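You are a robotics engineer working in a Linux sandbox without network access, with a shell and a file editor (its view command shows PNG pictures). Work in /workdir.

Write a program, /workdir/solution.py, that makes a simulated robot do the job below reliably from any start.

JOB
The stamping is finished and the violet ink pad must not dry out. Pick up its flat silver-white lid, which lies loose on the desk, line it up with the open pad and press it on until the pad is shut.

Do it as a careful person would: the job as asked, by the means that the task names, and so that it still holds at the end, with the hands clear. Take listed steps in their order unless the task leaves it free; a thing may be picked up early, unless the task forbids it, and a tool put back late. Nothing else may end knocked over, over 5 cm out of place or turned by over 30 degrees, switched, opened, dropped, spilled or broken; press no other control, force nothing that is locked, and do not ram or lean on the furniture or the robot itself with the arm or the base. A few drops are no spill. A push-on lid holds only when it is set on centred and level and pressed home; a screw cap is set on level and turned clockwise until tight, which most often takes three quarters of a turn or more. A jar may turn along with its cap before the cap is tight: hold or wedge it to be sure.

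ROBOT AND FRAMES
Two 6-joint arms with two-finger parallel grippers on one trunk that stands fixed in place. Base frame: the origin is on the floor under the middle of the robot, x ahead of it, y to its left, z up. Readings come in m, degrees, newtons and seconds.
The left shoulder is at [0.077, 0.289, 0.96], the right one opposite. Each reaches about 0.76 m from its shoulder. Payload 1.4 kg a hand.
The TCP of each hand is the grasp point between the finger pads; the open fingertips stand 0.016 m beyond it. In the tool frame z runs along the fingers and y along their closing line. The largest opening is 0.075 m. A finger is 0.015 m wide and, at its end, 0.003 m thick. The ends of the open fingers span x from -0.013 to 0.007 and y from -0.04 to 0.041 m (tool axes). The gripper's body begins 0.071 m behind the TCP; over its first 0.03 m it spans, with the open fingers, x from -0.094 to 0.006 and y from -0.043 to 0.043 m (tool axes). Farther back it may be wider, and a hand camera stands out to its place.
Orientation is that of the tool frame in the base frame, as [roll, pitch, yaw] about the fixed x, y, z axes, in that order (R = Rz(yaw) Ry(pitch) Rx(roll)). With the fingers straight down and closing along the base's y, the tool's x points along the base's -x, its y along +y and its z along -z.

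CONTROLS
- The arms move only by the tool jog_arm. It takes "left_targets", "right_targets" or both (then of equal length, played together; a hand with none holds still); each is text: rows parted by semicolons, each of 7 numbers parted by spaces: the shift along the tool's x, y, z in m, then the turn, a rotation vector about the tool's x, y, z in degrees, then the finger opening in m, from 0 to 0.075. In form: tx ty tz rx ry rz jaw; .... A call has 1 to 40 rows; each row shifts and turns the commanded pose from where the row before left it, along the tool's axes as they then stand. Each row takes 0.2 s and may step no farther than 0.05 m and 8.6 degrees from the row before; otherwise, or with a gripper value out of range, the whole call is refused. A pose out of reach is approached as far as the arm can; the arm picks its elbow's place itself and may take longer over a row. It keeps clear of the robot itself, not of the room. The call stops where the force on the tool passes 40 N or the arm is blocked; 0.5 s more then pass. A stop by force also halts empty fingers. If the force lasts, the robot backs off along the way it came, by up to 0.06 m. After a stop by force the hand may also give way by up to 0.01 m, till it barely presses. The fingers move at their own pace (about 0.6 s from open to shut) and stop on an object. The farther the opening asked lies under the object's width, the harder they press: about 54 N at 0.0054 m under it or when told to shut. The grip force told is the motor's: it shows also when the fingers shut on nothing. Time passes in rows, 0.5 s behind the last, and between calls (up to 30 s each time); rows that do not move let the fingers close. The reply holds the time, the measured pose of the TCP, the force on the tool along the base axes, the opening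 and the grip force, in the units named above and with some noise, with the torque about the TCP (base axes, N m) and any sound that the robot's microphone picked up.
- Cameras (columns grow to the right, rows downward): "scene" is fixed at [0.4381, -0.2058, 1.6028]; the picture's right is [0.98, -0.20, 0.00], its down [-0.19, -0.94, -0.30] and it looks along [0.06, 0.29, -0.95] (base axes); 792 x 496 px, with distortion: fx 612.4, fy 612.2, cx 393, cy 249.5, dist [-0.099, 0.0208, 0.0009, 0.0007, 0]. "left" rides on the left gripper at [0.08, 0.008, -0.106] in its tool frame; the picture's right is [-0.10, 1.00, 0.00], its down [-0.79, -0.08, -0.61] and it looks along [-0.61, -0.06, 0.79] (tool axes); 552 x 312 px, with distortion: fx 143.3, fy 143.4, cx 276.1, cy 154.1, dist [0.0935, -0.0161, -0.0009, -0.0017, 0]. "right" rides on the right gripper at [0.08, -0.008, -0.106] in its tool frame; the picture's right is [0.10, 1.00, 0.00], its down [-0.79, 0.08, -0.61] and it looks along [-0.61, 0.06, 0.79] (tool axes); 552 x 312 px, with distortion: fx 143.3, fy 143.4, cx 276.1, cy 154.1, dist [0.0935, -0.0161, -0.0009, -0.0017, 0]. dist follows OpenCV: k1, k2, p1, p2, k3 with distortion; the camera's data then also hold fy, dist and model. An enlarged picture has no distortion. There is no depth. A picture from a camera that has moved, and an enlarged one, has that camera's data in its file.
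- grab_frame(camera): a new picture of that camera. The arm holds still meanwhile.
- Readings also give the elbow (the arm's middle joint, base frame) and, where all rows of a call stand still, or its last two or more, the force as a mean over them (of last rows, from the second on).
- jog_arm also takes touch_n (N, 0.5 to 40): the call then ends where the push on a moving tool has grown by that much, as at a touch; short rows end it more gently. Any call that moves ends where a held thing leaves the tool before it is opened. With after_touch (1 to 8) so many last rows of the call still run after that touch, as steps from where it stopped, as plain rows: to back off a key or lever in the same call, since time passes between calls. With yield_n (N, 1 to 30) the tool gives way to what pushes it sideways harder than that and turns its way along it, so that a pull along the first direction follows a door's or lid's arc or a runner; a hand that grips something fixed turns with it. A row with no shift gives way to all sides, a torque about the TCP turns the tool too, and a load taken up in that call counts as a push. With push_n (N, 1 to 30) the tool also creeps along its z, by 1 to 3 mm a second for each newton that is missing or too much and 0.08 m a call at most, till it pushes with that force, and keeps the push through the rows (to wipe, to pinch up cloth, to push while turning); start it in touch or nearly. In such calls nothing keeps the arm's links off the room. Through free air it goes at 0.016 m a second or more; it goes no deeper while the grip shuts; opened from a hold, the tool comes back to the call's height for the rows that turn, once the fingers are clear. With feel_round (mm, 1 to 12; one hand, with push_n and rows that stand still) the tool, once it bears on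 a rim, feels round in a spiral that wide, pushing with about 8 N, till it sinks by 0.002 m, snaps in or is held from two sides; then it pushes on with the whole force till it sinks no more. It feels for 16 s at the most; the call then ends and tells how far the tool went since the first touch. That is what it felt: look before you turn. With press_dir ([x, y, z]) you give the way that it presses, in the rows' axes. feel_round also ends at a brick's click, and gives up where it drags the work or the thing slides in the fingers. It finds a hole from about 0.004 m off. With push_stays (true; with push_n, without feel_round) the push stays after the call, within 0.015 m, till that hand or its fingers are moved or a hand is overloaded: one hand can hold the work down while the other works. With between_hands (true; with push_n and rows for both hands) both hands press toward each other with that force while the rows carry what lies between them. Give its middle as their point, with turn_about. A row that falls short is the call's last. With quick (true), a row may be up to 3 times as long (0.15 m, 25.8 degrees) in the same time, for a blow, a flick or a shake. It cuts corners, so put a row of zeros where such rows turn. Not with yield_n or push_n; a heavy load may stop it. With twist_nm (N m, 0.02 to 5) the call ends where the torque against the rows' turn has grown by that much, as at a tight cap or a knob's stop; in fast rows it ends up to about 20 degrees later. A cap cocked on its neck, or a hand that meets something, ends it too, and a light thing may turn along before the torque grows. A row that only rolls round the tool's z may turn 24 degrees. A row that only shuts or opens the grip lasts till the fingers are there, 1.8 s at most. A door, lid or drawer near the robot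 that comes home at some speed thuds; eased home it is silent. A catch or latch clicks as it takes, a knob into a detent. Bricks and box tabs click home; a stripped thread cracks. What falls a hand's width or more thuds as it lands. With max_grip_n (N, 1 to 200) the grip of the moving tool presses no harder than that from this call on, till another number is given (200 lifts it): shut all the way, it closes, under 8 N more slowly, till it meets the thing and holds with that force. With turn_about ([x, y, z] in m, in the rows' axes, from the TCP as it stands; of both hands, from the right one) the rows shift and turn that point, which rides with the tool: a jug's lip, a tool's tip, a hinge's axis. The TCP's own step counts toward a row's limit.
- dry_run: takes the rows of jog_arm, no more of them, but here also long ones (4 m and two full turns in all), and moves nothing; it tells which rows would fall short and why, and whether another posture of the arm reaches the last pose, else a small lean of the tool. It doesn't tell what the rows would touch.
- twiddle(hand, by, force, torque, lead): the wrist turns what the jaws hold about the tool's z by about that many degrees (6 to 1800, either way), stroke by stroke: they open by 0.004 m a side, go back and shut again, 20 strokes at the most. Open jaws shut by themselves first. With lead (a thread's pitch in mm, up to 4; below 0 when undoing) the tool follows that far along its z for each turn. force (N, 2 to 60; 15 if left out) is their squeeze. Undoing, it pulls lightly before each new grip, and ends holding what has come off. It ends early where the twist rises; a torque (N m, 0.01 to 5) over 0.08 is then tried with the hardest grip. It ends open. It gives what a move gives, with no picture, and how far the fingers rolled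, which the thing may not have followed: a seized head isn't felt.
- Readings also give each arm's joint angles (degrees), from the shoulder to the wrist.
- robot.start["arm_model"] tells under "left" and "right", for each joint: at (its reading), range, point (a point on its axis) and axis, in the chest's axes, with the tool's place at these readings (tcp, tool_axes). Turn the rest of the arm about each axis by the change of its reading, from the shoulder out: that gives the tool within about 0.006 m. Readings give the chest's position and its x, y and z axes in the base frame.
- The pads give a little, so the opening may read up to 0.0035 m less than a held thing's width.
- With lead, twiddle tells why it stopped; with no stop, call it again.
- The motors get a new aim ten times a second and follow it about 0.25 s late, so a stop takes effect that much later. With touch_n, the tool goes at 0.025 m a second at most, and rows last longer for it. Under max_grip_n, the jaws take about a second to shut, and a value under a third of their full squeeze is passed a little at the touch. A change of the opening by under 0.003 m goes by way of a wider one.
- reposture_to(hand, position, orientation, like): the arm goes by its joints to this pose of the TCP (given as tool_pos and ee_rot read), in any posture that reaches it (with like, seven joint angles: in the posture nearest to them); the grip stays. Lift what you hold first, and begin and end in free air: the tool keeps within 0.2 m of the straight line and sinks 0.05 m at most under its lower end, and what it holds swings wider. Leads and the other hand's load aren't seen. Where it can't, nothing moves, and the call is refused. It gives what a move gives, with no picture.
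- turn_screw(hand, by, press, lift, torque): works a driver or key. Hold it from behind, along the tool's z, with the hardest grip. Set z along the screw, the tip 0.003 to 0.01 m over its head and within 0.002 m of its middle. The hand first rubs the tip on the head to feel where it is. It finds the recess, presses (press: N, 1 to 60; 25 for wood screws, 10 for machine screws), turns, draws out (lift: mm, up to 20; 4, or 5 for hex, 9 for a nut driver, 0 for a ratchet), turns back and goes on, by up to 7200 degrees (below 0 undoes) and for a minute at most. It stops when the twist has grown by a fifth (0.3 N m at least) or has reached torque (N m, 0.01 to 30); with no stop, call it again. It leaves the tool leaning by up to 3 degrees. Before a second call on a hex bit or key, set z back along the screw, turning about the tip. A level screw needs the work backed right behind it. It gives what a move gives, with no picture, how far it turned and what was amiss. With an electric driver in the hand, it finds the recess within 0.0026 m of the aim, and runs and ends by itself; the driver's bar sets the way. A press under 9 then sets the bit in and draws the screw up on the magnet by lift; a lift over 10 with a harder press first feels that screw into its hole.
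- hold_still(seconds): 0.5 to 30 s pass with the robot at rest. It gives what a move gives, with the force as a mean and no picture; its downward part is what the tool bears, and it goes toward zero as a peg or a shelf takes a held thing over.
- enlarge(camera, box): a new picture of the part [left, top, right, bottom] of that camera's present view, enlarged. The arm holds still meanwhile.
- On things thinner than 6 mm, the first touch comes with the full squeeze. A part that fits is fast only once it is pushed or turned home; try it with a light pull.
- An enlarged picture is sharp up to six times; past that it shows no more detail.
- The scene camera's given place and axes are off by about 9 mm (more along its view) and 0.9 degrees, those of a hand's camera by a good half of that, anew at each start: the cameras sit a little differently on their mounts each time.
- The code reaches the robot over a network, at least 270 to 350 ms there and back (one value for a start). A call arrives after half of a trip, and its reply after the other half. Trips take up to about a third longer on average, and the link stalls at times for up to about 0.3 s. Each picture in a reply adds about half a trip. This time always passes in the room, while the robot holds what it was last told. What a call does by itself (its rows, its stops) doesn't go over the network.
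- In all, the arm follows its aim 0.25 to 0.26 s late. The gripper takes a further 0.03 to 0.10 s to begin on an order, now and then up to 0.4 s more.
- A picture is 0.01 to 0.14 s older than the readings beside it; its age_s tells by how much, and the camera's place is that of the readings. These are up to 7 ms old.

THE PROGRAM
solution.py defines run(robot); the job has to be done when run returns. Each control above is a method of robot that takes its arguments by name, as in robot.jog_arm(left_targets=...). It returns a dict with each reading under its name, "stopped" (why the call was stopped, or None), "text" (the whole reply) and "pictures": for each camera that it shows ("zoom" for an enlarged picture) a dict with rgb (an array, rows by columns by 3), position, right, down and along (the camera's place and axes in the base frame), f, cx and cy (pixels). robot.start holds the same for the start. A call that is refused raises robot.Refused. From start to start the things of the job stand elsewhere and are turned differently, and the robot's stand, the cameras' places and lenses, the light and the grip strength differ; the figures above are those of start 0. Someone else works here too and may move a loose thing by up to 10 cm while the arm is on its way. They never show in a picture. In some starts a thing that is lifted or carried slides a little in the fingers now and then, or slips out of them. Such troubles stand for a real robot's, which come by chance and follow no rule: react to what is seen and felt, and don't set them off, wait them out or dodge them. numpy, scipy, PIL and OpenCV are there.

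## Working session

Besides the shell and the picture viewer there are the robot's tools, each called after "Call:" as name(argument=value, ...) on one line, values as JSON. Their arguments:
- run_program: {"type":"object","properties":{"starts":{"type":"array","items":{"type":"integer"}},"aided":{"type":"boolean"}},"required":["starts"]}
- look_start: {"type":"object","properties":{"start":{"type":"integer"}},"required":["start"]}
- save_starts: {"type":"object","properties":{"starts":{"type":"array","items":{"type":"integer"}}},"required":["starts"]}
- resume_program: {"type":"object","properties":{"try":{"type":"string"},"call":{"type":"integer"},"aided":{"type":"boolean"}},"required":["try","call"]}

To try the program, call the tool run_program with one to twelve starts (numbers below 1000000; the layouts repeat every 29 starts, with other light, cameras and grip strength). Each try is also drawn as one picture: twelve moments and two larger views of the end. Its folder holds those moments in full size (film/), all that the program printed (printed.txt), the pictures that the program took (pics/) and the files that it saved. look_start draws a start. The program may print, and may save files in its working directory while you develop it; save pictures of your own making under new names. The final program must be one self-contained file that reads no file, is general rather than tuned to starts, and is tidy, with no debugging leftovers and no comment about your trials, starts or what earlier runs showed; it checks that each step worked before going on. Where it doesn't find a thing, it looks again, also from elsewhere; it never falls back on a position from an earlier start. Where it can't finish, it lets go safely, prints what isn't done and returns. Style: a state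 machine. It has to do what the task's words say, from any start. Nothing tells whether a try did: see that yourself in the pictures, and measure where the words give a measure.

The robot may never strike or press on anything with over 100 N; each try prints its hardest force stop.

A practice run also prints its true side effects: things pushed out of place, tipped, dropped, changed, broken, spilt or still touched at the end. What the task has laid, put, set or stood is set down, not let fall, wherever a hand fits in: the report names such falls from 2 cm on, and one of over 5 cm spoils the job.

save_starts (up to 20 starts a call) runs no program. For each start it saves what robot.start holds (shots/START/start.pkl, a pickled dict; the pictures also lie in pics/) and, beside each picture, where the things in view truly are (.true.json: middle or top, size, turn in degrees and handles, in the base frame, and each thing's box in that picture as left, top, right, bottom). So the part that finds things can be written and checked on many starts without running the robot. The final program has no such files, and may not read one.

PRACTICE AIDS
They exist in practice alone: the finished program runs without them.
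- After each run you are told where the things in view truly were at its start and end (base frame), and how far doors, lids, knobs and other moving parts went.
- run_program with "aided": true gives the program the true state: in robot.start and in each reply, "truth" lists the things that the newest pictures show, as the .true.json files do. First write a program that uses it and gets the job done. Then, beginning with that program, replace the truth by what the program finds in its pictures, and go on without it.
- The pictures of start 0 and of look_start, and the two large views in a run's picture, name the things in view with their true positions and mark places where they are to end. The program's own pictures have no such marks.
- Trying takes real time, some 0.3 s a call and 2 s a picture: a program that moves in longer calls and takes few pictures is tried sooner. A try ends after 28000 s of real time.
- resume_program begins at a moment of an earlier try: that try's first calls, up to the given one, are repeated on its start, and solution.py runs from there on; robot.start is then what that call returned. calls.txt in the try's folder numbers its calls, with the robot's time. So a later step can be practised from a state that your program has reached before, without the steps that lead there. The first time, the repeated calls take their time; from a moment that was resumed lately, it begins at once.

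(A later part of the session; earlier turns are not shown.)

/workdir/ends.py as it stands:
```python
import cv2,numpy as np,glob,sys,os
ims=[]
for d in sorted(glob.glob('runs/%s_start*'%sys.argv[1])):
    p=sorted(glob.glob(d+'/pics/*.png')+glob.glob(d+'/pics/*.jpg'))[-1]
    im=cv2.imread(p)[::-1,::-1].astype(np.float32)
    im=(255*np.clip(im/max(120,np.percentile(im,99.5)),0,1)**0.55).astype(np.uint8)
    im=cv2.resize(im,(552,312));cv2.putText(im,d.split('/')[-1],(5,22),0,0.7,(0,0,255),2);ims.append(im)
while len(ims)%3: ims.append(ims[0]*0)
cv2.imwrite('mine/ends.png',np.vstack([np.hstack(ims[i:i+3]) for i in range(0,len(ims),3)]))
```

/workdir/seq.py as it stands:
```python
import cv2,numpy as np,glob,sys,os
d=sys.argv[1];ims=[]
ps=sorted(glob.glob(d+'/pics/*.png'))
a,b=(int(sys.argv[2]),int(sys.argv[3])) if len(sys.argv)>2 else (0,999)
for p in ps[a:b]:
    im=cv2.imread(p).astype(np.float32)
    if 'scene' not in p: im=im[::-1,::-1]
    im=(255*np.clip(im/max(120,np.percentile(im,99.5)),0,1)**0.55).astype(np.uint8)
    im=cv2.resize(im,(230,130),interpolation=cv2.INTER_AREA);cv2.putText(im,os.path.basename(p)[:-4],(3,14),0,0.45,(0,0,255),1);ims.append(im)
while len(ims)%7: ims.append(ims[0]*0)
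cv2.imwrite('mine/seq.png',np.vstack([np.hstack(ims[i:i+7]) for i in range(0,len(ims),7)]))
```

View /workdir/mine/ends.png

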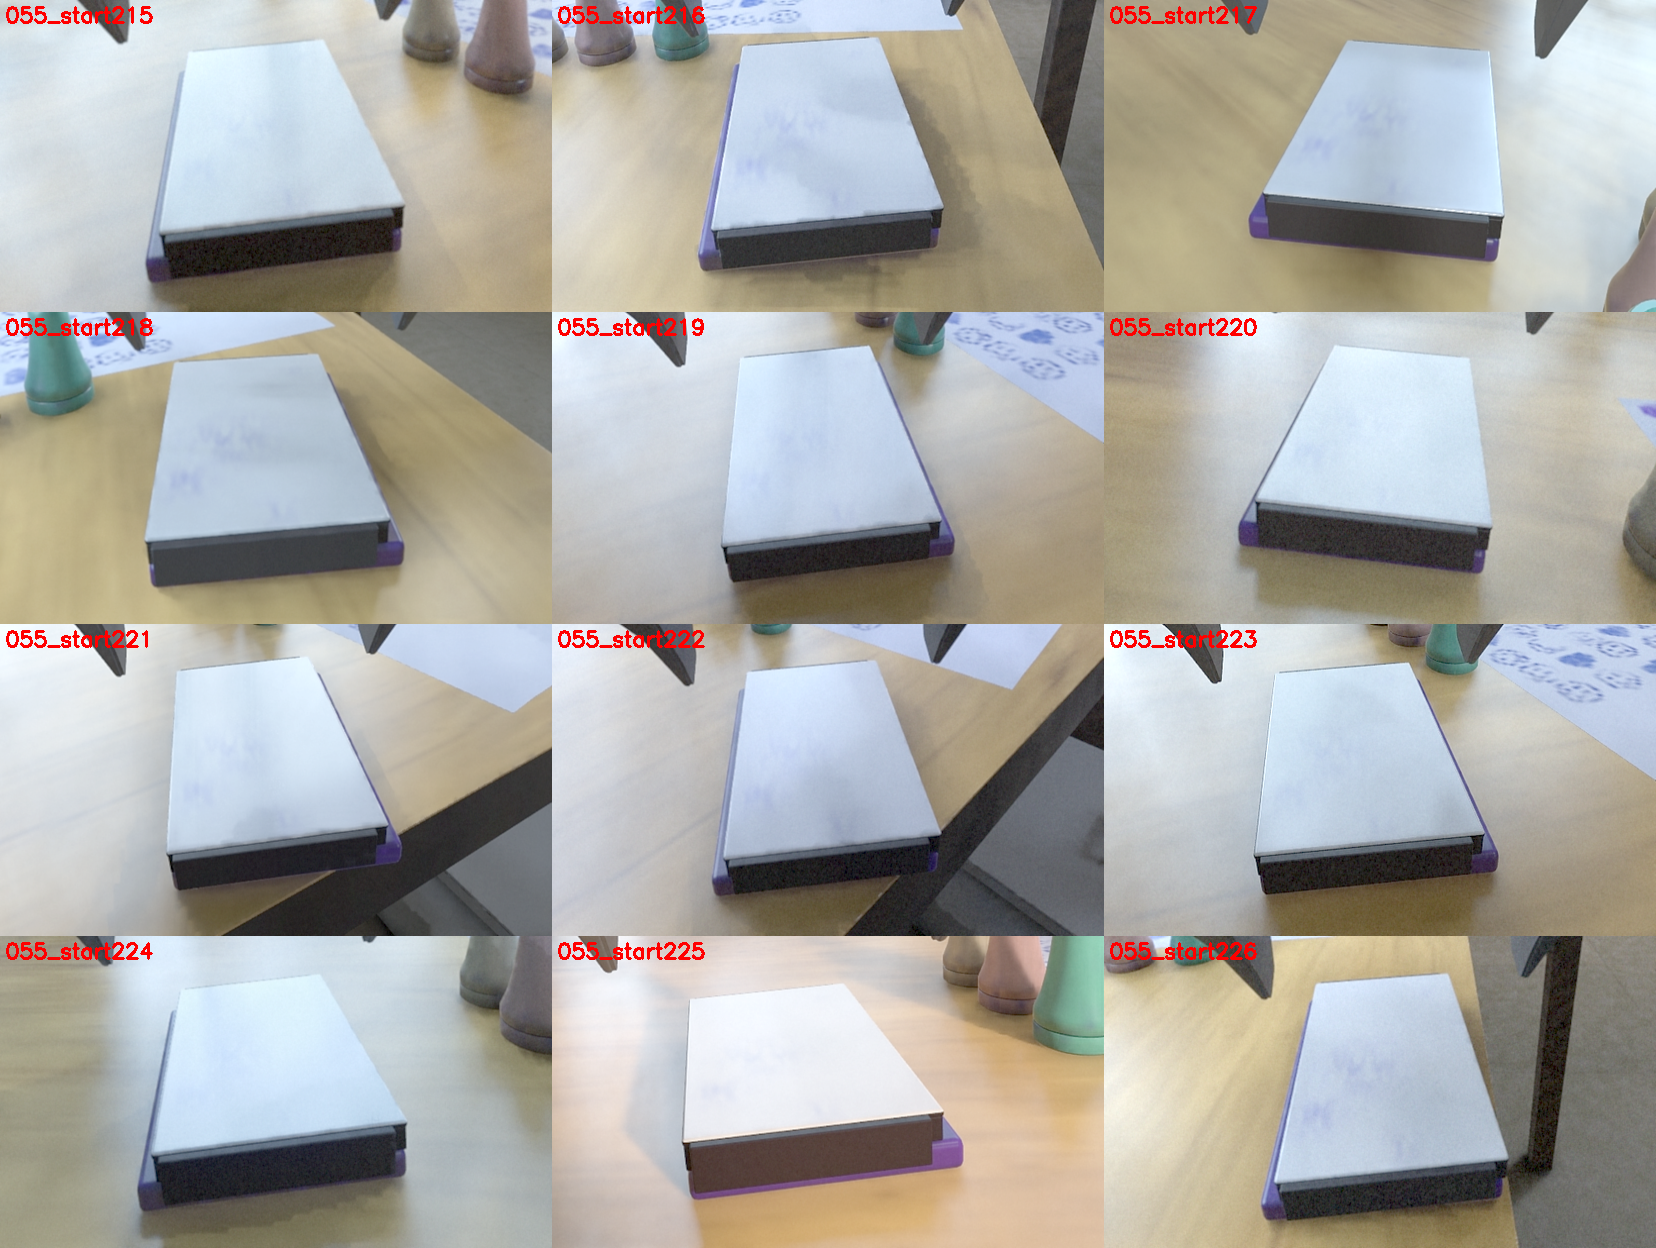

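```bash
cd /workdir && md5sum solution.py && wc -l solution.py && grep -n -i -E "truth|open\(|pickle|imwrite|np\.save|debug|TODO" solution.py; python3 -m py_compile solution.py && echo compiled; ls runs | tail -5
```

```text
d2b8564c83f4cb57e5c68b6510326656  solution.py
1115 solution.py
compiled
055_start222
055_start223
055_start224
055_start225
055_start226
```

Call:
run_program(starts=[227,228,229,230,231,232,233,234,235,236,237,238], aided=false)

```text
start 227: the program ran to its end; ended at 121 s after 58 calls; force stops 0; side effects: none; picture: runs/056_start227/film.png
truly, at the start (base frame, m): violet ink pad middle [0.506, -0.087, 0.766], turned -156.0 degrees; lid of the violet ink pad middle [0.58, 0.03, 0.766], turned -90.0 degrees; teal smile stamp middle [0.603, -0.173, 0.782], turned -90.0 degrees; pink wink stamp middle [0.638, -0.165, 0.782], turned -50.0 degrees; cover of the pink stamp middle [0.638, -0.165, 0.763], turned -50.0 degrees; half stamped sheet middle [0.623, -0.291, 0.76], its own corners [[0.463, -0.205, 0.76], [0.489, -0.414, 0.76], [0.784, -0.377, 0.76], [0.758, -0.169, 0.761]], 100% lying open; cream heart stamp middle [0.671, -0.159, 0.782], turned -100.0 degrees; cover of the cream stamp middle [0.671, -0.159, 0.763], turned -100.0 degrees
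truly, at the end (base frame, m): violet ink pad middle [0.509, -0.09, 0.766], turned -156.0 degrees; lid of the violet ink pad middle [0.507, -0.091, 0.77], turned -155.0 degrees
The pad is shut.

start 228: the program ran to its end; ended at 219 s after 107 calls; force stops 0; side effects: none; picture: runs/056_start228/film.png
truly, at the start (base frame, m): violet ink pad middle [0.539, -0.027, 0.766], turned -117.0 degrees; teal smile stamp middle [0.553, -0.123, 0.782], turned -90.0 degrees; pink wink stamp middle [0.588, -0.115, 0.782], turned -50.0 degrees; half stamped sheet middle [0.573, -0.241, 0.76], its own corners [[0.413, -0.155, 0.76], [0.439, -0.364, 0.76], [0.734, -0.327, 0.76], [0.708, -0.119, 0.761]], 100% lying open; lid of the violet ink pad middle [0.53, 0.08, 0.766], turned -90.0 degrees; cream heart stamp middle [0.621, -0.109, 0.782], turned -100.0 degrees
truly, at the end (base frame, m): violet ink pad middle [0.539, -0.023, 0.766], turned -118.0 degrees; teal smile stamp middle [0.553, -0.123, 0.782], turned -90.0 degrees; half stamped sheet middle [0.573, -0.241, 0.76], its own corners [[0.413, -0.155, 0.76], [0.439, -0.364, 0.76], [0.734, -0.327, 0.76], [0.708, -0.119, 0.761]], 100% lying open
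The pad is shut.

start 229: the program ran to its end; ended at 101 s after 53 calls; force stops 0; side effects: none; picture: runs/056_start229/film.png
truly, at the start (base frame, m): violet ink pad middle [0.451, 0.022, 0.766], turned 99.0 degrees; lid of the violet ink pad middle [0.53, 0.13, 0.766], turned -90.0 degrees; teal smile stamp middle [0.553, -0.073, 0.782], turned -90.0 degrees; cover of the teal stamp middle [0.553, -0.073, 0.763], turned -90.0 degrees; pink wink stamp middle [0.588, -0.065, 0.782], turned -50.0 degrees; half stamped sheet middle [0.573, -0.191, 0.76], its own corners [[0.413, -0.105, 0.76], [0.439, -0.314, 0.76], [0.734, -0.277, 0.76], [0.708, -0.069, 0.761]], 100% lying open; cover of the pink stamp middle [0.588, -0.065, 0.763], turned -50.0 degrees; cream heart stamp middle [0.621, -0.059, 0.782], turned -100.0 degrees; cover of the cream stamp middle [0.621, -0.059, 0.763], turned -100.0 degrees
truly, at the end (base frame, m): violet ink pad middle [0.455, 0.02, 0.766], turned 98.0 degrees; lid of the violet ink pad middle [0.455, 0.022, 0.77], turned -82.0 degrees
The pad is shut.

start 230: the program ran to its end; ended at 108 s after 56 calls; force stops 0; side effects: none; picture: runs/056_start230/film.png
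truly, at the start (base frame, m): violet ink pad middle [0.428, -0.042, 0.766], turned 93.0 degrees; lid of the violet ink pad middle [0.53, 0.08, 0.766], turned -90.0 degrees; teal smile stamp middle [0.553, -0.123, 0.782], turned -90.0 degrees; cover of the teal stamp middle [0.553, -0.123, 0.763], turned -90.0 degrees; pink wink stamp middle [0.588, -0.115, 0.782], turned -50.0 degrees; cover of the pink stamp middle [0.588, -0.115, 0.763], turned -50.0 degrees; half stamped sheet middle [0.573, -0.241, 0.76], its own corners [[0.413, -0.155, 0.76], [0.439, -0.364, 0.76], [0.734, -0.327, 0.76], [0.708, -0.119, 0.761]], 100% lying open; cream heart stamp middle [0.621, -0.109, 0.782], turned -100.0 degrees
truly, at the end (base frame, m): violet ink pad middle [0.431, -0.045, 0.766], turned 93.0 degrees; lid of the violet ink pad middle [0.431, -0.042, 0.77], turned -87.0 degrees; teal smile stamp middle [0.553, -0.123, 0.782], turned -90.0 degrees; half stamped sheet middle [0.573, -0.241, 0.76], its own corners [[0.413, -0.155, 0.76], [0.439, -0.364, 0.76], [0.734, -0.327, 0.76], [0.708, -0.119, 0.761]], 100% lying open
The pad is shut.

start 231: the program ran to its end; ended at 106 s after 54 calls; force stops 0; side effects: none; picture: runs/056_start231/film.png
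truly, at the start (base frame, m): violet ink pad middle [0.52, -0.022, 0.766], turned 84.0 degrees; lid of the violet ink pad middle [0.48, 0.08, 0.766], turned -90.0 degrees; teal smile stamp middle [0.503, -0.123, 0.782], turned -90.0 degrees; pink wink stamp middle [0.538, -0.115, 0.782], turned -50.0 degrees; cover of the pink stamp middle [0.538, -0.115, 0.763], turned -50.0 degrees; cream heart stamp middle [0.571, -0.109, 0.782], turned -100.0 degrees; half stamped sheet middle [0.523, -0.241, 0.76], its own corners [[0.363, -0.155, 0.76], [0.389, -0.364, 0.76], [0.684, -0.327, 0.76], [0.658, -0.119, 0.761]], 100% lying open; cover of the cream stamp middle [0.571, -0.109, 0.763], turned -100.0 degrees
truly, at the end (base frame, m): violet ink pad middle [0.522, -0.022, 0.766], turned 83.0 degrees; half stamped sheet middle [0.523, -0.241, 0.76], its own corners [[0.363, -0.155, 0.76], [0.389, -0.364, 0.76], [0.684, -0.327, 0.76], [0.658, -0.119, 0.761]], 100% lying open; teal smile stamp middle [0.503, -0.123, 0.782], turned -90.0 degrees; cover of the teal stamp middle [0.503, -0.123, 0.763], turned -90.0 degrees; pink wink stamp middle [0.538, -0.115, 0.782], turned -50.0 degrees; cover of the pink stamp middle [0.538, -0.115, 0.763], turned -50.0 degrees
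The pad is shut.

start 232: the program ran to its end; ended at 205 s after 102 calls; force stops 0; side effects: none; picture: runs/056_start232/film.png
truly, at the start (base frame, m): violet ink pad middle [0.657, -0.058, 0.766], turned 33.0 degrees; lid of the violet ink pad middle [0.53, 0.03, 0.766], turned -90.0 degrees; teal smile stamp middle [0.553, -0.173, 0.782], turned -90.0 degrees; cover of the teal stamp middle [0.553, -0.173, 0.763], turned -90.0 degrees; pink wink stamp middle [0.588, -0.165, 0.782], turned -50.0 degrees; cover of the pink stamp middle [0.588, -0.165, 0.763], turned -50.0 degrees; cream heart stamp middle [0.621, -0.159, 0.782], turned -100.0 degrees; half stamped sheet middle [0.573, -0.291, 0.76], its own corners [[0.413, -0.205, 0.76], [0.439, -0.414, 0.76], [0.734, -0.377, 0.76], [0.708, -0.169, 0.761]], 100% lying open; cover of the cream stamp middle [0.621, -0.159, 0.763], turned -100.0 degrees
truly, at the end (base frame, m): violet ink pad middle [0.625, -0.04, 0.766], turned 52.0 degrees; teal smile stamp middle [0.553, -0.173, 0.782], turned -90.0 degrees; cover of the teal stamp middle [0.553, -0.173, 0.763], turned -90.0 degrees; half stamped sheet middle [0.573, -0.291, 0.76], its own corners [[0.413, -0.205, 0.76], [0.439, -0.414, 0.76], [0.734, -0.377, 0.76], [0.708, -0.169, 0.761]], 100% lying open
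The pad is shut.

start 233: the program ran to its end; ended at 112 s after 58 calls; force stops 0; side effects: none; picture: runs/056_start233/film.png
truly, at the start (base frame, m): violet ink pad middle [0.412, -0.052, 0.766], turned -120.0 degrees; lid of the violet ink pad middle [0.48, 0.08, 0.766], turned -90.0 degrees; teal smile stamp middle [0.503, -0.123, 0.782], turned -90.0 degrees; cover of the teal stamp middle [0.503, -0.123, 0.763], turned -90.0 degrees; pink wink stamp middle [0.538, -0.115, 0.782], turned -50.0 degrees; cover of the pink stamp middle [0.538, -0.115, 0.763], turned -50.0 degrees; cream heart stamp middle [0.571, -0.109, 0.782], turned -100.0 degrees; half stamped sheet middle [0.523, -0.241, 0.76], its own corners [[0.363, -0.155, 0.76], [0.389, -0.364, 0.76], [0.684, -0.327, 0.76], [0.658, -0.119, 0.761]], 100% lying open; cover of the cream stamp middle [0.571, -0.109, 0.763], turned -100.0 degrees
truly, at the end (base frame, m): violet ink pad middle [0.416, -0.054, 0.766], turned -120.0 degrees; lid of the violet ink pad middle [0.415, -0.056, 0.77], turned -121.0 degrees; half stamped sheet middle [0.523, -0.241, 0.76], its own corners [[0.363, -0.155, 0.76], [0.389, -0.364, 0.76], [0.684, -0.327, 0.76], [0.658, -0.119, 0.761]], 100% lying open; teal smile stamp middle [0.503, -0.123, 0.782], turned -90.0 degrees; cover of the teal stamp middle [0.503, -0.123, 0.763], turned -90.0 degrees; pink wink stamp middle [0.538, -0.115, 0.782], turned -50.0 degrees; cover of the pink stamp middle [0.538, -0.115, 0.763], turned -50.0 degrees
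The pad is shut.

start 234: the program ran to its end; ended at 100 s after 52 calls; force stops 0; side effects: none; picture: runs/056_start234/film.png
truly, at the start (base frame, m): violet ink pad middle [0.493, -0.014, 0.766], turned 87.0 degrees; teal smile stamp middle [0.503, -0.123, 0.782], turned -90.0 degrees; cover of the teal stamp middle [0.503, -0.123, 0.763], turned -90.0 degrees; pink wink stamp middle [0.538, -0.115, 0.782], turned -50.0 degrees; cover of the pink stamp middle [0.538, -0.115, 0.763], turned -50.0 degrees; half stamped sheet middle [0.523, -0.241, 0.76], its own corners [[0.363, -0.155, 0.76], [0.389, -0.364, 0.76], [0.684, -0.327, 0.76], [0.658, -0.119, 0.761]], 100% lying open; cream heart stamp middle [0.571, -0.109, 0.782], turned -100.0 degrees; cover of the cream stamp middle [0.571, -0.109, 0.763], turned -100.0 degrees; lid of the violet ink pad middle [0.48, 0.08, 0.766], turned -90.0 degrees
truly, at the end (base frame, m): violet ink pad middle [0.495, -0.016, 0.766], turned 87.0 degrees; half stamped sheet middle [0.523, -0.241, 0.76], its own corners [[0.363, -0.155, 0.76], [0.389, -0.364, 0.76], [0.684, -0.327, 0.76], [0.658, -0.119, 0.761]], 100% lying open; teal smile stamp middle [0.503, -0.123, 0.782], turned -90.0 degrees; cover of the teal stamp middle [0.503, -0.123, 0.763], turned -90.0 degrees; pink wink stamp middle [0.538, -0.115, 0.782], turned -50.0 degrees; cover of the pink stamp middle [0.538, -0.115, 0.763], turned -50.0 degrees
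The pad is shut.

start 235: the program ran to its end; ended at 109 s after 55 calls; force stops 0; side effects: none; picture: runs/056_start235/film.png
truly, at the start (base frame, m): violet ink pad middle [0.377, -0.003, 0.766], turned -90.0 degrees; lid of the violet ink pad middle [0.48, 0.08, 0.766], turned -90.0 degrees; teal smile stamp middle [0.503, -0.123, 0.782], turned -90.0 degrees; pink wink stamp middle [0.538, -0.115, 0.782], turned -50.0 degrees; cream heart stamp middle [0.571, -0.109, 0.782], turned -100.0 degrees; half stamped sheet middle [0.523, -0.241, 0.76], its own corners [[0.363, -0.155, 0.76], [0.389, -0.364, 0.76], [0.684, -0.327, 0.76], [0.658, -0.119, 0.761]], 100% lying open
truly, at the end (base frame, m): violet ink pad middle [0.38, -0.005, 0.766], turned -91.0 degrees; lid of the violet ink pad middle [0.38, -0.008, 0.77], turned -91.0 degrees; half stamped sheet middle [0.523, -0.241, 0.76], its own corners [[0.363, -0.155, 0.76], [0.389, -0.364, 0.76], [0.684, -0.327, 0.76], [0.658, -0.119, 0.761]], 100% lying open; teal smile stamp middle [0.503, -0.123, 0.782], turned -90.0 degrees; cover of the teal stamp middle [0.503, -0.123, 0.763], turned -90.0 degrees; pink wink stamp middle [0.538, -0.115, 0.782], turned -50.0 degrees
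The pad is shut.

start 236: the program ran to its end; ended at 149 s after 74 calls; force stops 0; side effects: none; picture: runs/056_start236/film.png
truly, at the start (base frame, m): violet ink pad middle [0.54, -0.07, 0.766], turned 158.0 degrees; lid of the violet ink pad middle [0.48, 0.03, 0.766], turned -90.0 degrees; teal smile stamp middle [0.503, -0.173, 0.782], turned -90.0 degrees; cover of the teal stamp middle [0.503, -0.173, 0.763], turned -90.0 degrees; pink wink stamp middle [0.538, -0.165, 0.782], turned -50.0 degrees; cover of the pink stamp middle [0.538, -0.165, 0.763], turned -50.0 degrees; cream heart stamp middle [0.571, -0.159, 0.782], turned -100.0 degrees; half stamped sheet middle [0.523, -0.291, 0.76], its own corners [[0.363, -0.205, 0.76], [0.389, -0.414, 0.76], [0.684, -0.377, 0.76], [0.658, -0.169, 0.761]], 100% lying open; cover of the cream stamp middle [0.571, -0.159, 0.763], turned -100.0 degrees
truly, at the end (base frame, m): violet ink pad middle [0.541, -0.068, 0.766], turned 157.0 degrees; teal smile stamp middle [0.503, -0.173, 0.782], turned -90.0 degrees; cover of the teal stamp middle [0.503, -0.173, 0.763], turned -90.0 degrees; half stamped sheet middle [0.523, -0.291, 0.76], its own corners [[0.363, -0.205, 0.76], [0.389, -0.414, 0.76], [0.684, -0.377, 0.76], [0.658, -0.169, 0.761]], 100% lying open; pink wink stamp middle [0.538, -0.165, 0.782], turned -50.0 degrees; cover of the pink stamp middle [0.538, -0.165, 0.763], turned -50.0 degrees; cream heart stamp middle [0.571, -0.159, 0.782], turned -100.0 degrees
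The pad is shut.

start 237: the program ran to its end; ended at 117 s after 59 calls; force stops 0; side effects: none; picture: runs/056_start237/film.png
truly, at the start (base frame, m): violet ink pad middle [0.607, -0.078, 0.766], turned 94.0 degrees; teal smile stamp middle [0.553, -0.173, 0.782], turned -90.0 degrees; lid of the violet ink pad middle [0.53, 0.03, 0.766], turned -90.0 degrees; pink wink stamp middle [0.588, -0.165, 0.782], turned -50.0 degrees; cream heart stamp middle [0.621, -0.159, 0.782], turned -100.0 degrees; half stamped sheet middle [0.573, -0.291, 0.76], its own corners [[0.413, -0.205, 0.76], [0.439, -0.414, 0.76], [0.734, -0.377, 0.76], [0.708, -0.169, 0.761]], 100% lying open
truly, at the end (base frame, m): violet ink pad middle [0.609, -0.076, 0.766], turned 95.0 degrees; teal smile stamp middle [0.553, -0.173, 0.782], turned -90.0 degrees; half stamped sheet middle [0.573, -0.291, 0.76], its own corners [[0.413, -0.205, 0.76], [0.439, -0.414, 0.76], [0.734, -0.377, 0.76], [0.708, -0.169, 0.761]], 100% lying open
The pad is shut.

start 238: the program ran to its end; ended at 110 s after 57 calls; force stops 0; side effects: none; picture: runs/056_start238/film.png
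truly, at the start (base frame, m): violet ink pad middle [0.57, -0.017, 0.766], turned -105.0 degrees; lid of the violet ink pad middle [0.53, 0.08, 0.766], turned -90.0 degrees; teal smile stamp middle [0.553, -0.123, 0.782], turned -90.0 degrees; pink wink stamp middle [0.588, -0.115, 0.782], turned -50.0 degrees; cream heart stamp middle [0.621, -0.109, 0.782], turned -100.0 degrees; half stamped sheet middle [0.573, -0.241, 0.76], its own corners [[0.413, -0.155, 0.76], [0.439, -0.364, 0.76], [0.734, -0.327, 0.76], [0.708, -0.119, 0.761]], 100% lying open; cover of the cream stamp middle [0.621, -0.109, 0.763], turned -100.0 degrees
truly, at the end (base frame, m): violet ink pad middle [0.572, -0.017, 0.766], turned -105.0 degrees; half stamped sheet middle [0.573, -0.241, 0.76], its own corners [[0.413, -0.155, 0.76], [0.439, -0.364, 0.76], [0.734, -0.327, 0.76], [0.708, -0.119, 0.761]], 100% lying open; teal smile stamp middle [0.553, -0.123, 0.782], turned -90.0 degrees
The pad is shut.
```

```bash
cd /workdir && python3 ends.py 056; for s in 228 236; do echo "=== $s"; cat runs/056_start$s/printed.txt; cut -c1-170 runs/056_start$s/calls.txt; done
```

```text
=== 228
The pad is shut.
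1 2.1 s jog_arm
2 4.6 s jog_arm
3 4.9 s grab_frame
4 10.2 s enlarge
5 11.4 s grab_frame
6 16.3 s enlarge
7 17.5 s grab_frame
8 21.8 s jog_arm
9 23.1 s jog_arm
10 23.6 s enlarge
11 24.2 s grab_frame
12 26.3 s enlarge
13 27.2 s enlarge
14 29.4 s jog_arm
15 30.7 s jog_arm
16 31.0 s grab_frame
17 34.8 s enlarge
18 35.9 s enlarge
19 39.5 s jog_arm
20 39.8 s enlarge
21 43.3 s jog_arm
22 43.7 s enlarge
23 47.4 s jog_arm
24 47.7 s enlarge
25 51.4 s jog_arm
26 51.7 s enlarge
27 54.5 s jog_arm
28 54.8 s enlarge
29 57.4 s jog_arm
30 57.8 s enlarge
31 61.3 s jog_arm
32 61.6 s enlarge
33 62.7 s grab_frame
34 65.1 s enlarge
35 66.8 s jog_arm
36 69.8 s jog_arm
37 70.2 s enlarge
38 74.0 s jog_arm
39 74.3 s enlarge
40 78.3 s jog_arm
41 78.7 s enlarge
42 82.5 s jog_arm
43 82.9 s enlarge
44 86.3 s jog_arm
45 87.7 s jog_arm
46 91.8 s jog_arm
47 97.6 s jog_arm
48 99.5 s jog_arm
49 99.8 s enlarge
50 103.9 s jog_arm
51 107.0 s jog_arm
52 108.4 s jog_arm
53 110.7 s jog_arm
54 112.1 s jog_arm
55 115.6 s jog_arm
56 116.7 s jog_arm
57 117.0 s grab_frame
58 122.2 s enlarge
59 123.4 s grab_frame
60 128.2 s enlarge
61 129.4 s grab_frame
62 133.8 s jog_arm
63 135.1 s jog_arm
64 135.4 s grab_frame
65 137.5 s enlarge
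66 138.3 s enlarge
67 140.6 s jog_arm
68 141.8 s jog_arm
69 142.1 s grab_frame
70 145.8 s enlarge
71 147.1 s enlarge
72 150.8 s jog_arm
73 151.2 s enlarge
74 154.6 s jog_arm
75 155.0 s enlarge
76 158.6 s jog_arm
77 159.0 s enlarge
78 162.6 s jog_arm
79 163.0 s enlarge
80 165.3 s jog_arm
81 165.6 s enlarge
82 168.5 s jog_arm
83 168.8 s enlarge
84 172.8 s jog_arm
85 173.1 s enlarge
86 174.3 s grab_frame
87 176.8 s enlarge
88 178.5 s jog_arm
89 181.4 s jog_arm
90 181.7 s enlarge
91 185.6 s jog_arm
92 185.9 s enlarge
93 189.9 s jog_arm
94 190.3 s enlarge
95 194.1 s jog_arm
96 194.4 s enlarge
97 198.5 s jog_arm
98 198.9 s enlarge
99 202.3 s jog_arm
100 203.8 s jog_arm
101 207.8 s jog_arm
102 209.3 s jog_arm
103 211.5 s jog_arm
104 211.9 s enlarge
105 213.9 s jog_arm
106 218.0 s jog_arm
107 219.0 s jog_arm
=== 236
The pad is shut.
1 2.3 s jog_arm
2 4.4 s jog_arm
3 4.8 s grab_frame
4 9.4 s enlarge
5 10.4 s grab_frame
6 15.3 s enlarge
7 16.5 s grab_frame
8 18.1 s jog_arm
9 21.8 s jog_arm
10 23.1 s jog_arm
11 23.4 s enlarge
12 24.1 s grab_frame
13 26.2 s enlarge
14 26.9 s enlarge
15 30.6 s jog_arm
16 31.8 s jog_arm
17 32.2 s grab_frame
18 36.0 s enlarge
19 37.1 s enlarge
20 40.8 s jog_arm
21 41.2 s enlarge
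22 44.7 s jog_arm
23 45.0 s enlarge
24 48.5 s jog_arm
25 48.9 s enlarge
26 52.5 s jog_arm
27 52.9 s enlarge
28 55.1 s jog_arm
29 55.4 s enlarge
30 58.2 s jog_arm
31 58.6 s enlarge
32 63.0 s jog_arm
33 63.4 s enlarge
34 64.5 s grab_frame
35 67.0 s enlarge
36 68.7 s jog_arm
37 71.8 s jog_arm
38 72.2 s enlarge
39 75.9 s jog_arm
40 76.2 s enlarge
41 80.2 s jog_arm
42 80.7 s enlarge
43 84.6 s jog_arm
44 85.0 s enlarge
45 88.5 s jog_arm
46 89.7 s jog_arm
47 91.2 s jog_arm
48 95.3 s jog_arm
49 101.1 s jog_arm
50 103.2 s jog_arm
51 103.5 s enlarge
52 105.5 s jog_arm
53 105.8 s enlarge
54 106.8 s grab_frame
55 109.3 s enlarge
56 111.0 s jog_arm
57 114.2 s jog_arm
58 114.6 s enlarge
59 118.3 s jog_arm
60 118.7 s enlarge
61 122.7 s jog_arm
62 123.0 s enlarge
63 127.0 s jog_arm
64 127.4 s enlarge
65 130.9 s jog_arm
66 132.1 s jog_arm
67 133.7 s jog_arm
68 137.7 s jog_arm
69 139.2 s jog_arm
70 141.6 s jog_arm
71 141.9 s enlarge
72 143.6 s jog_arm
73 145.1 s jog_arm
74 149.0 s jog_arm
```

View /workdir/mine/ends.png

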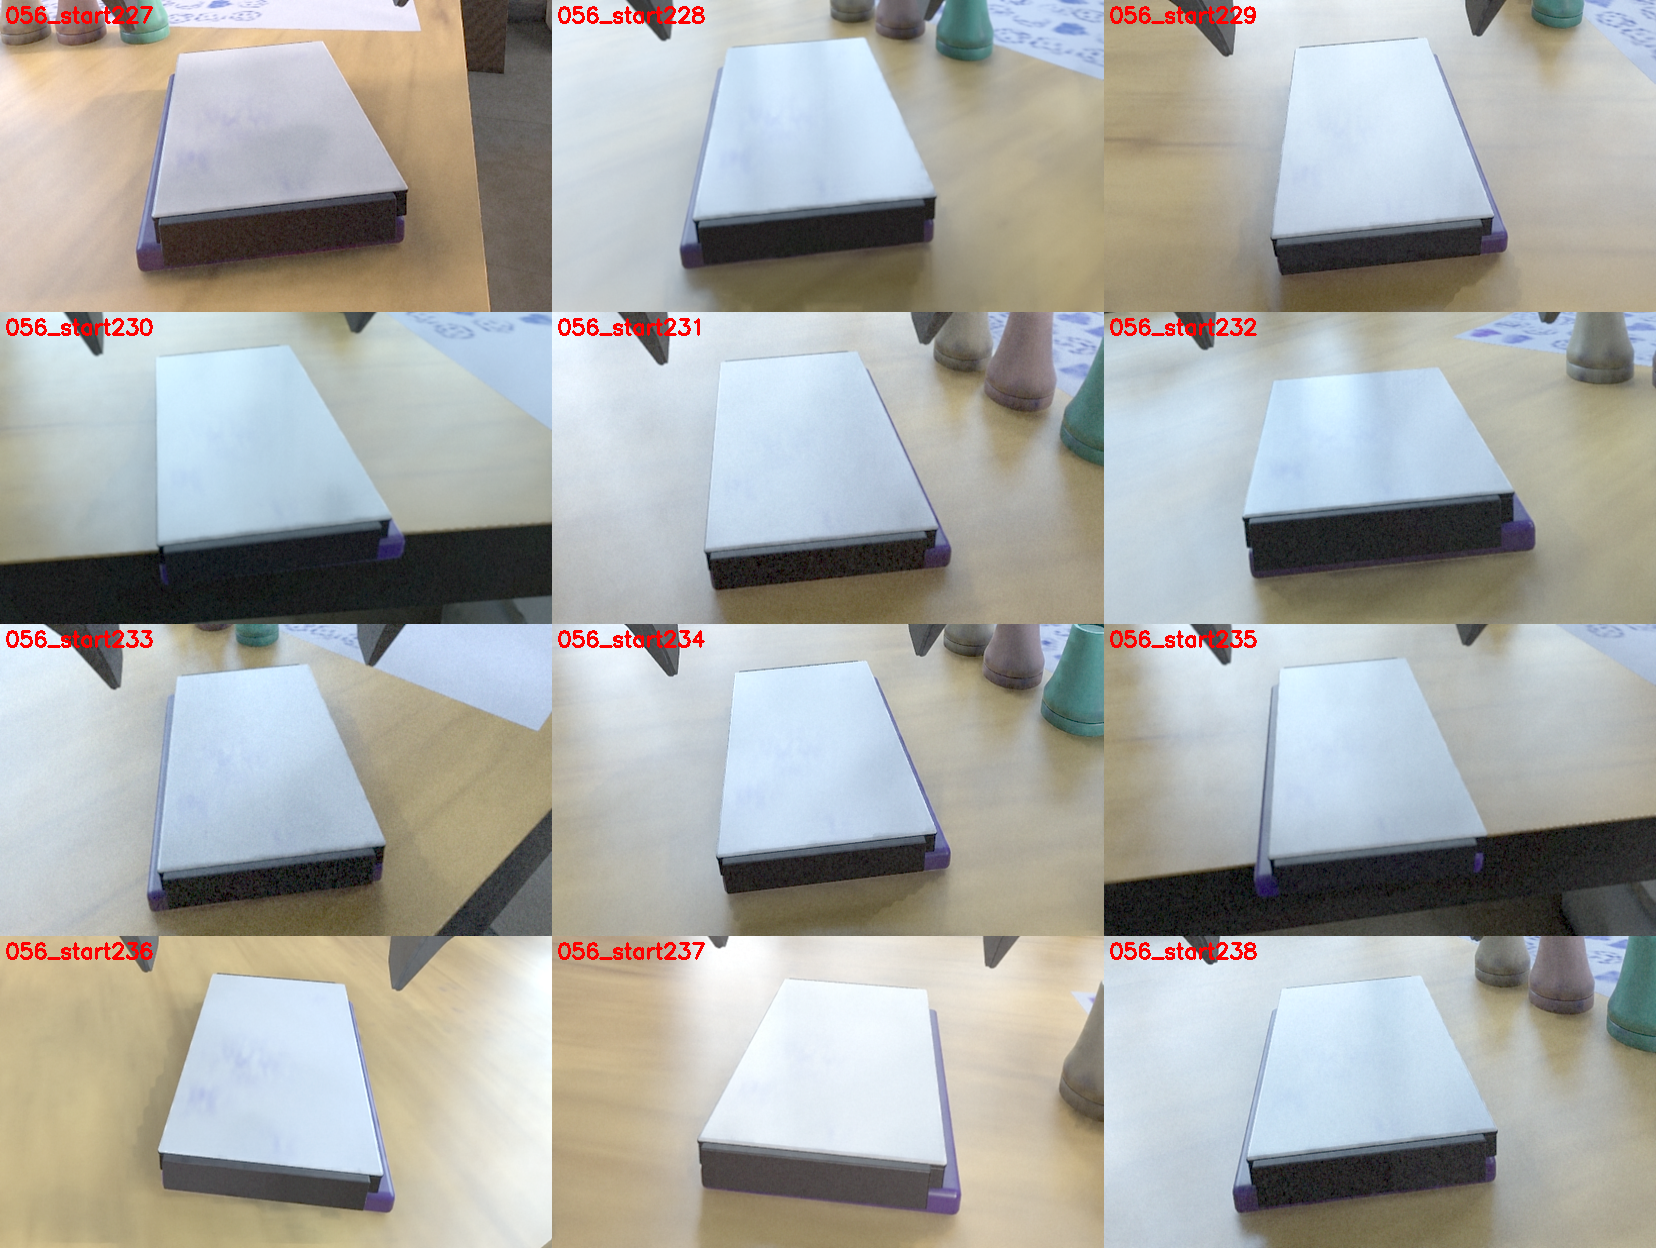

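View /workdir/runs/056_start228/film.png

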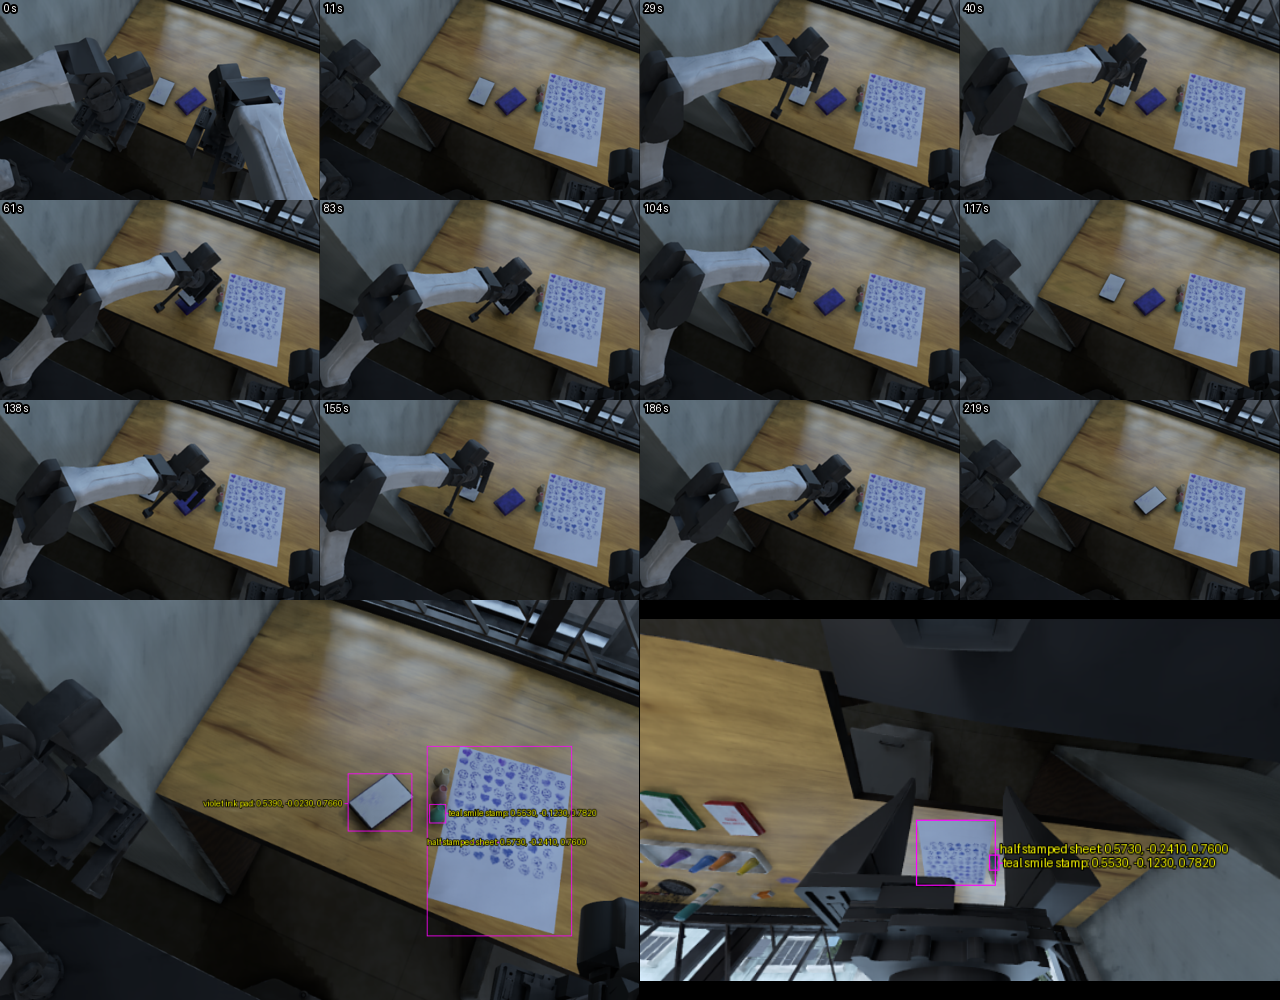

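View /workdir/runs/056_start236/film.png

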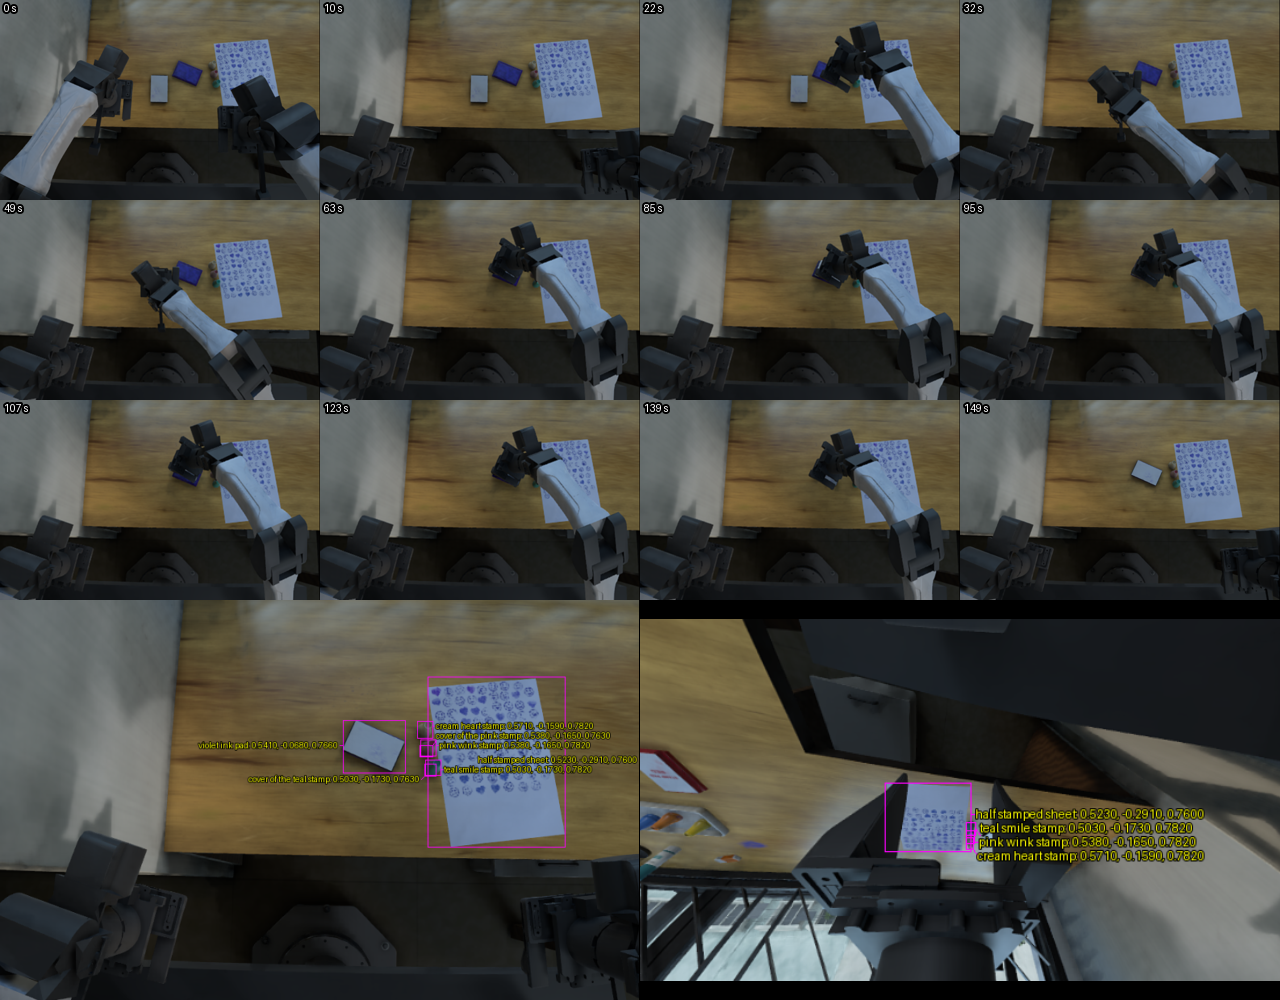

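```bash
cd /workdir && python3 seq.py runs/056_start228 30 56; grep -n "def \|^class " solution.py | sed -n 1,200p | tail -60; sed -n '/def seat/,/def withdraw/p' solution.py | head -220
```

```text
506:class Arm:
509:    def __init__(self, robot, side):
518:    def _read(self, reply):
524:    def angles(self, tool):
527:    def room(self, tool):
530:    def inward(self, place):
534:    def drawn_in(self, tool, elbow=STRAIGHT_ELBOW, most=0.2):
542:    def above(self, tool, height):
545:    def follow(self, aims, **options):
560:    def _stay(self, reply):
565:    def move(self, *targets, pace=0.025):
574:    def swing(self, target):
584:    def settle(self, target, slope=DOWN):
596:    def press(self, direction, force, rocking):
608:    def rise(self, height):
615:    def set_fingers(self, opening, **options):
620:    def look(self, points=None):
627:    def calibrate(self):
645:def inclined(x, y, z, pitch=0.0):
650:def distance(first, second):
654:def crowding(clutter, place, length, width):
660:def camera_risk(arm, place, grip, clutter):
667:def worth(arm, place, grip, clutter):
673:def choose_plan(arms, start, end, clutter):
689:def choose_fetch(arms, pad, way, first, clutter):
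706:def choose_views(arm, pad, grip, clutter):
708:    def cost(view):
718:def choose_spot(hands, home, pad, clutter):
720:    def cost(place):
748:class Job:
754:    def __init__(self, robot):
770:    def run(self):
785:    def survey(self):
812:    def plan(self):
837:    def approach(self):
853:    def fetch(self):
868:    def grasp(self):
883:    def carry(self):
902:    def align(self):
919:    def seat(self):
933:    def restore(self):
943:    def release(self):
953:    def put_back(self):
958:    def recover(self):
968:    def withdraw(self):
978:    def on_desk(self, place):
984:    def holding(self):
987:    def lid_on_pad(self):
991:    def well_held(self):
997:    def park(self, arms=None):
1006:    def sight(self, part, place):
1030:    def straddle(self, part, place):
1044:    def fly(self, place):
1055:    def hover(self, place, doubt):
1063:    def set_on(self):
1076:    def lay_down(self):
1085:    def let_go(self):
1092:    def watch(self, part, guess, others=()):
1102:    def watch_lid(self, others=()):
1114:def run(robot):
    def seat(self):
        """Set the lid on and press until it snaps home. If it doesn't, lift it off and line it up again."""
        arm = self.arm
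        self.set_on()
        for force, rocking in PRESSES:
            if self.lid_on_pad()[2] < SHUT + 6 * MM:
                arm.press(-self.pad[:3, 2], force, rocking)
            if arm.snapped:
                return self.release if self.drawn_from is None else self.restore
        self.trouble = "the lid did not snap home"
        arm.rise(0.025)
        self.watch_lid()
        return self.carry

    def restore(self):
        """If the pad is now far from where it was taken, slide it most of the way back by its lid."""
        arm, before = self.arm, self.arm.tool
        way = (self.drawn_from - self.pad)[:2, 3]
        back = shift(*way - unit(way) * 0.025)
        if np.linalg.norm(way) > 0.043 and worth(arm, back @ self.pad, inverse(self.held), self.clutter) > HOPELESS:
            arm.move(back @ arm.aim, pace=0.004)
            self.pad = shift(*(arm.tool - before)[:2, 3]) @ self.pad
        return self.release

    def release(self):
        """Let go, and see that the lid stays down and level on the pad, which may have slid a little under it."""
        self.let_go()
        self.watch_lid()
        miss = offset(self.pad @ shift(z=SHUT), self.lid)
        if (abs(miss) < np.array([25, 25, 7, 4, 5.5, 10]) * ROW_UNITS).all():
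            return self.withdraw
        self.arm.snapped, self.trouble = False, "the lid did not stay down"
        return self.survey

    def put_back(self):
        """Lay the lid on the desk again, clear of the pad, to begin afresh."""
        self.lay_down()
        return self.survey

    def recover(self):
        """After something unforeseen: draw back, and begin afresh."""
        if self.arm.snapped:
            return self.withdraw
        if not self.holding():
            self.held = None
            self.arm.set_fingers(WIDE)
        self.arm.rise(0.02)
        return self.put_back if self.holding() else self.survey

    def withdraw(self):
```

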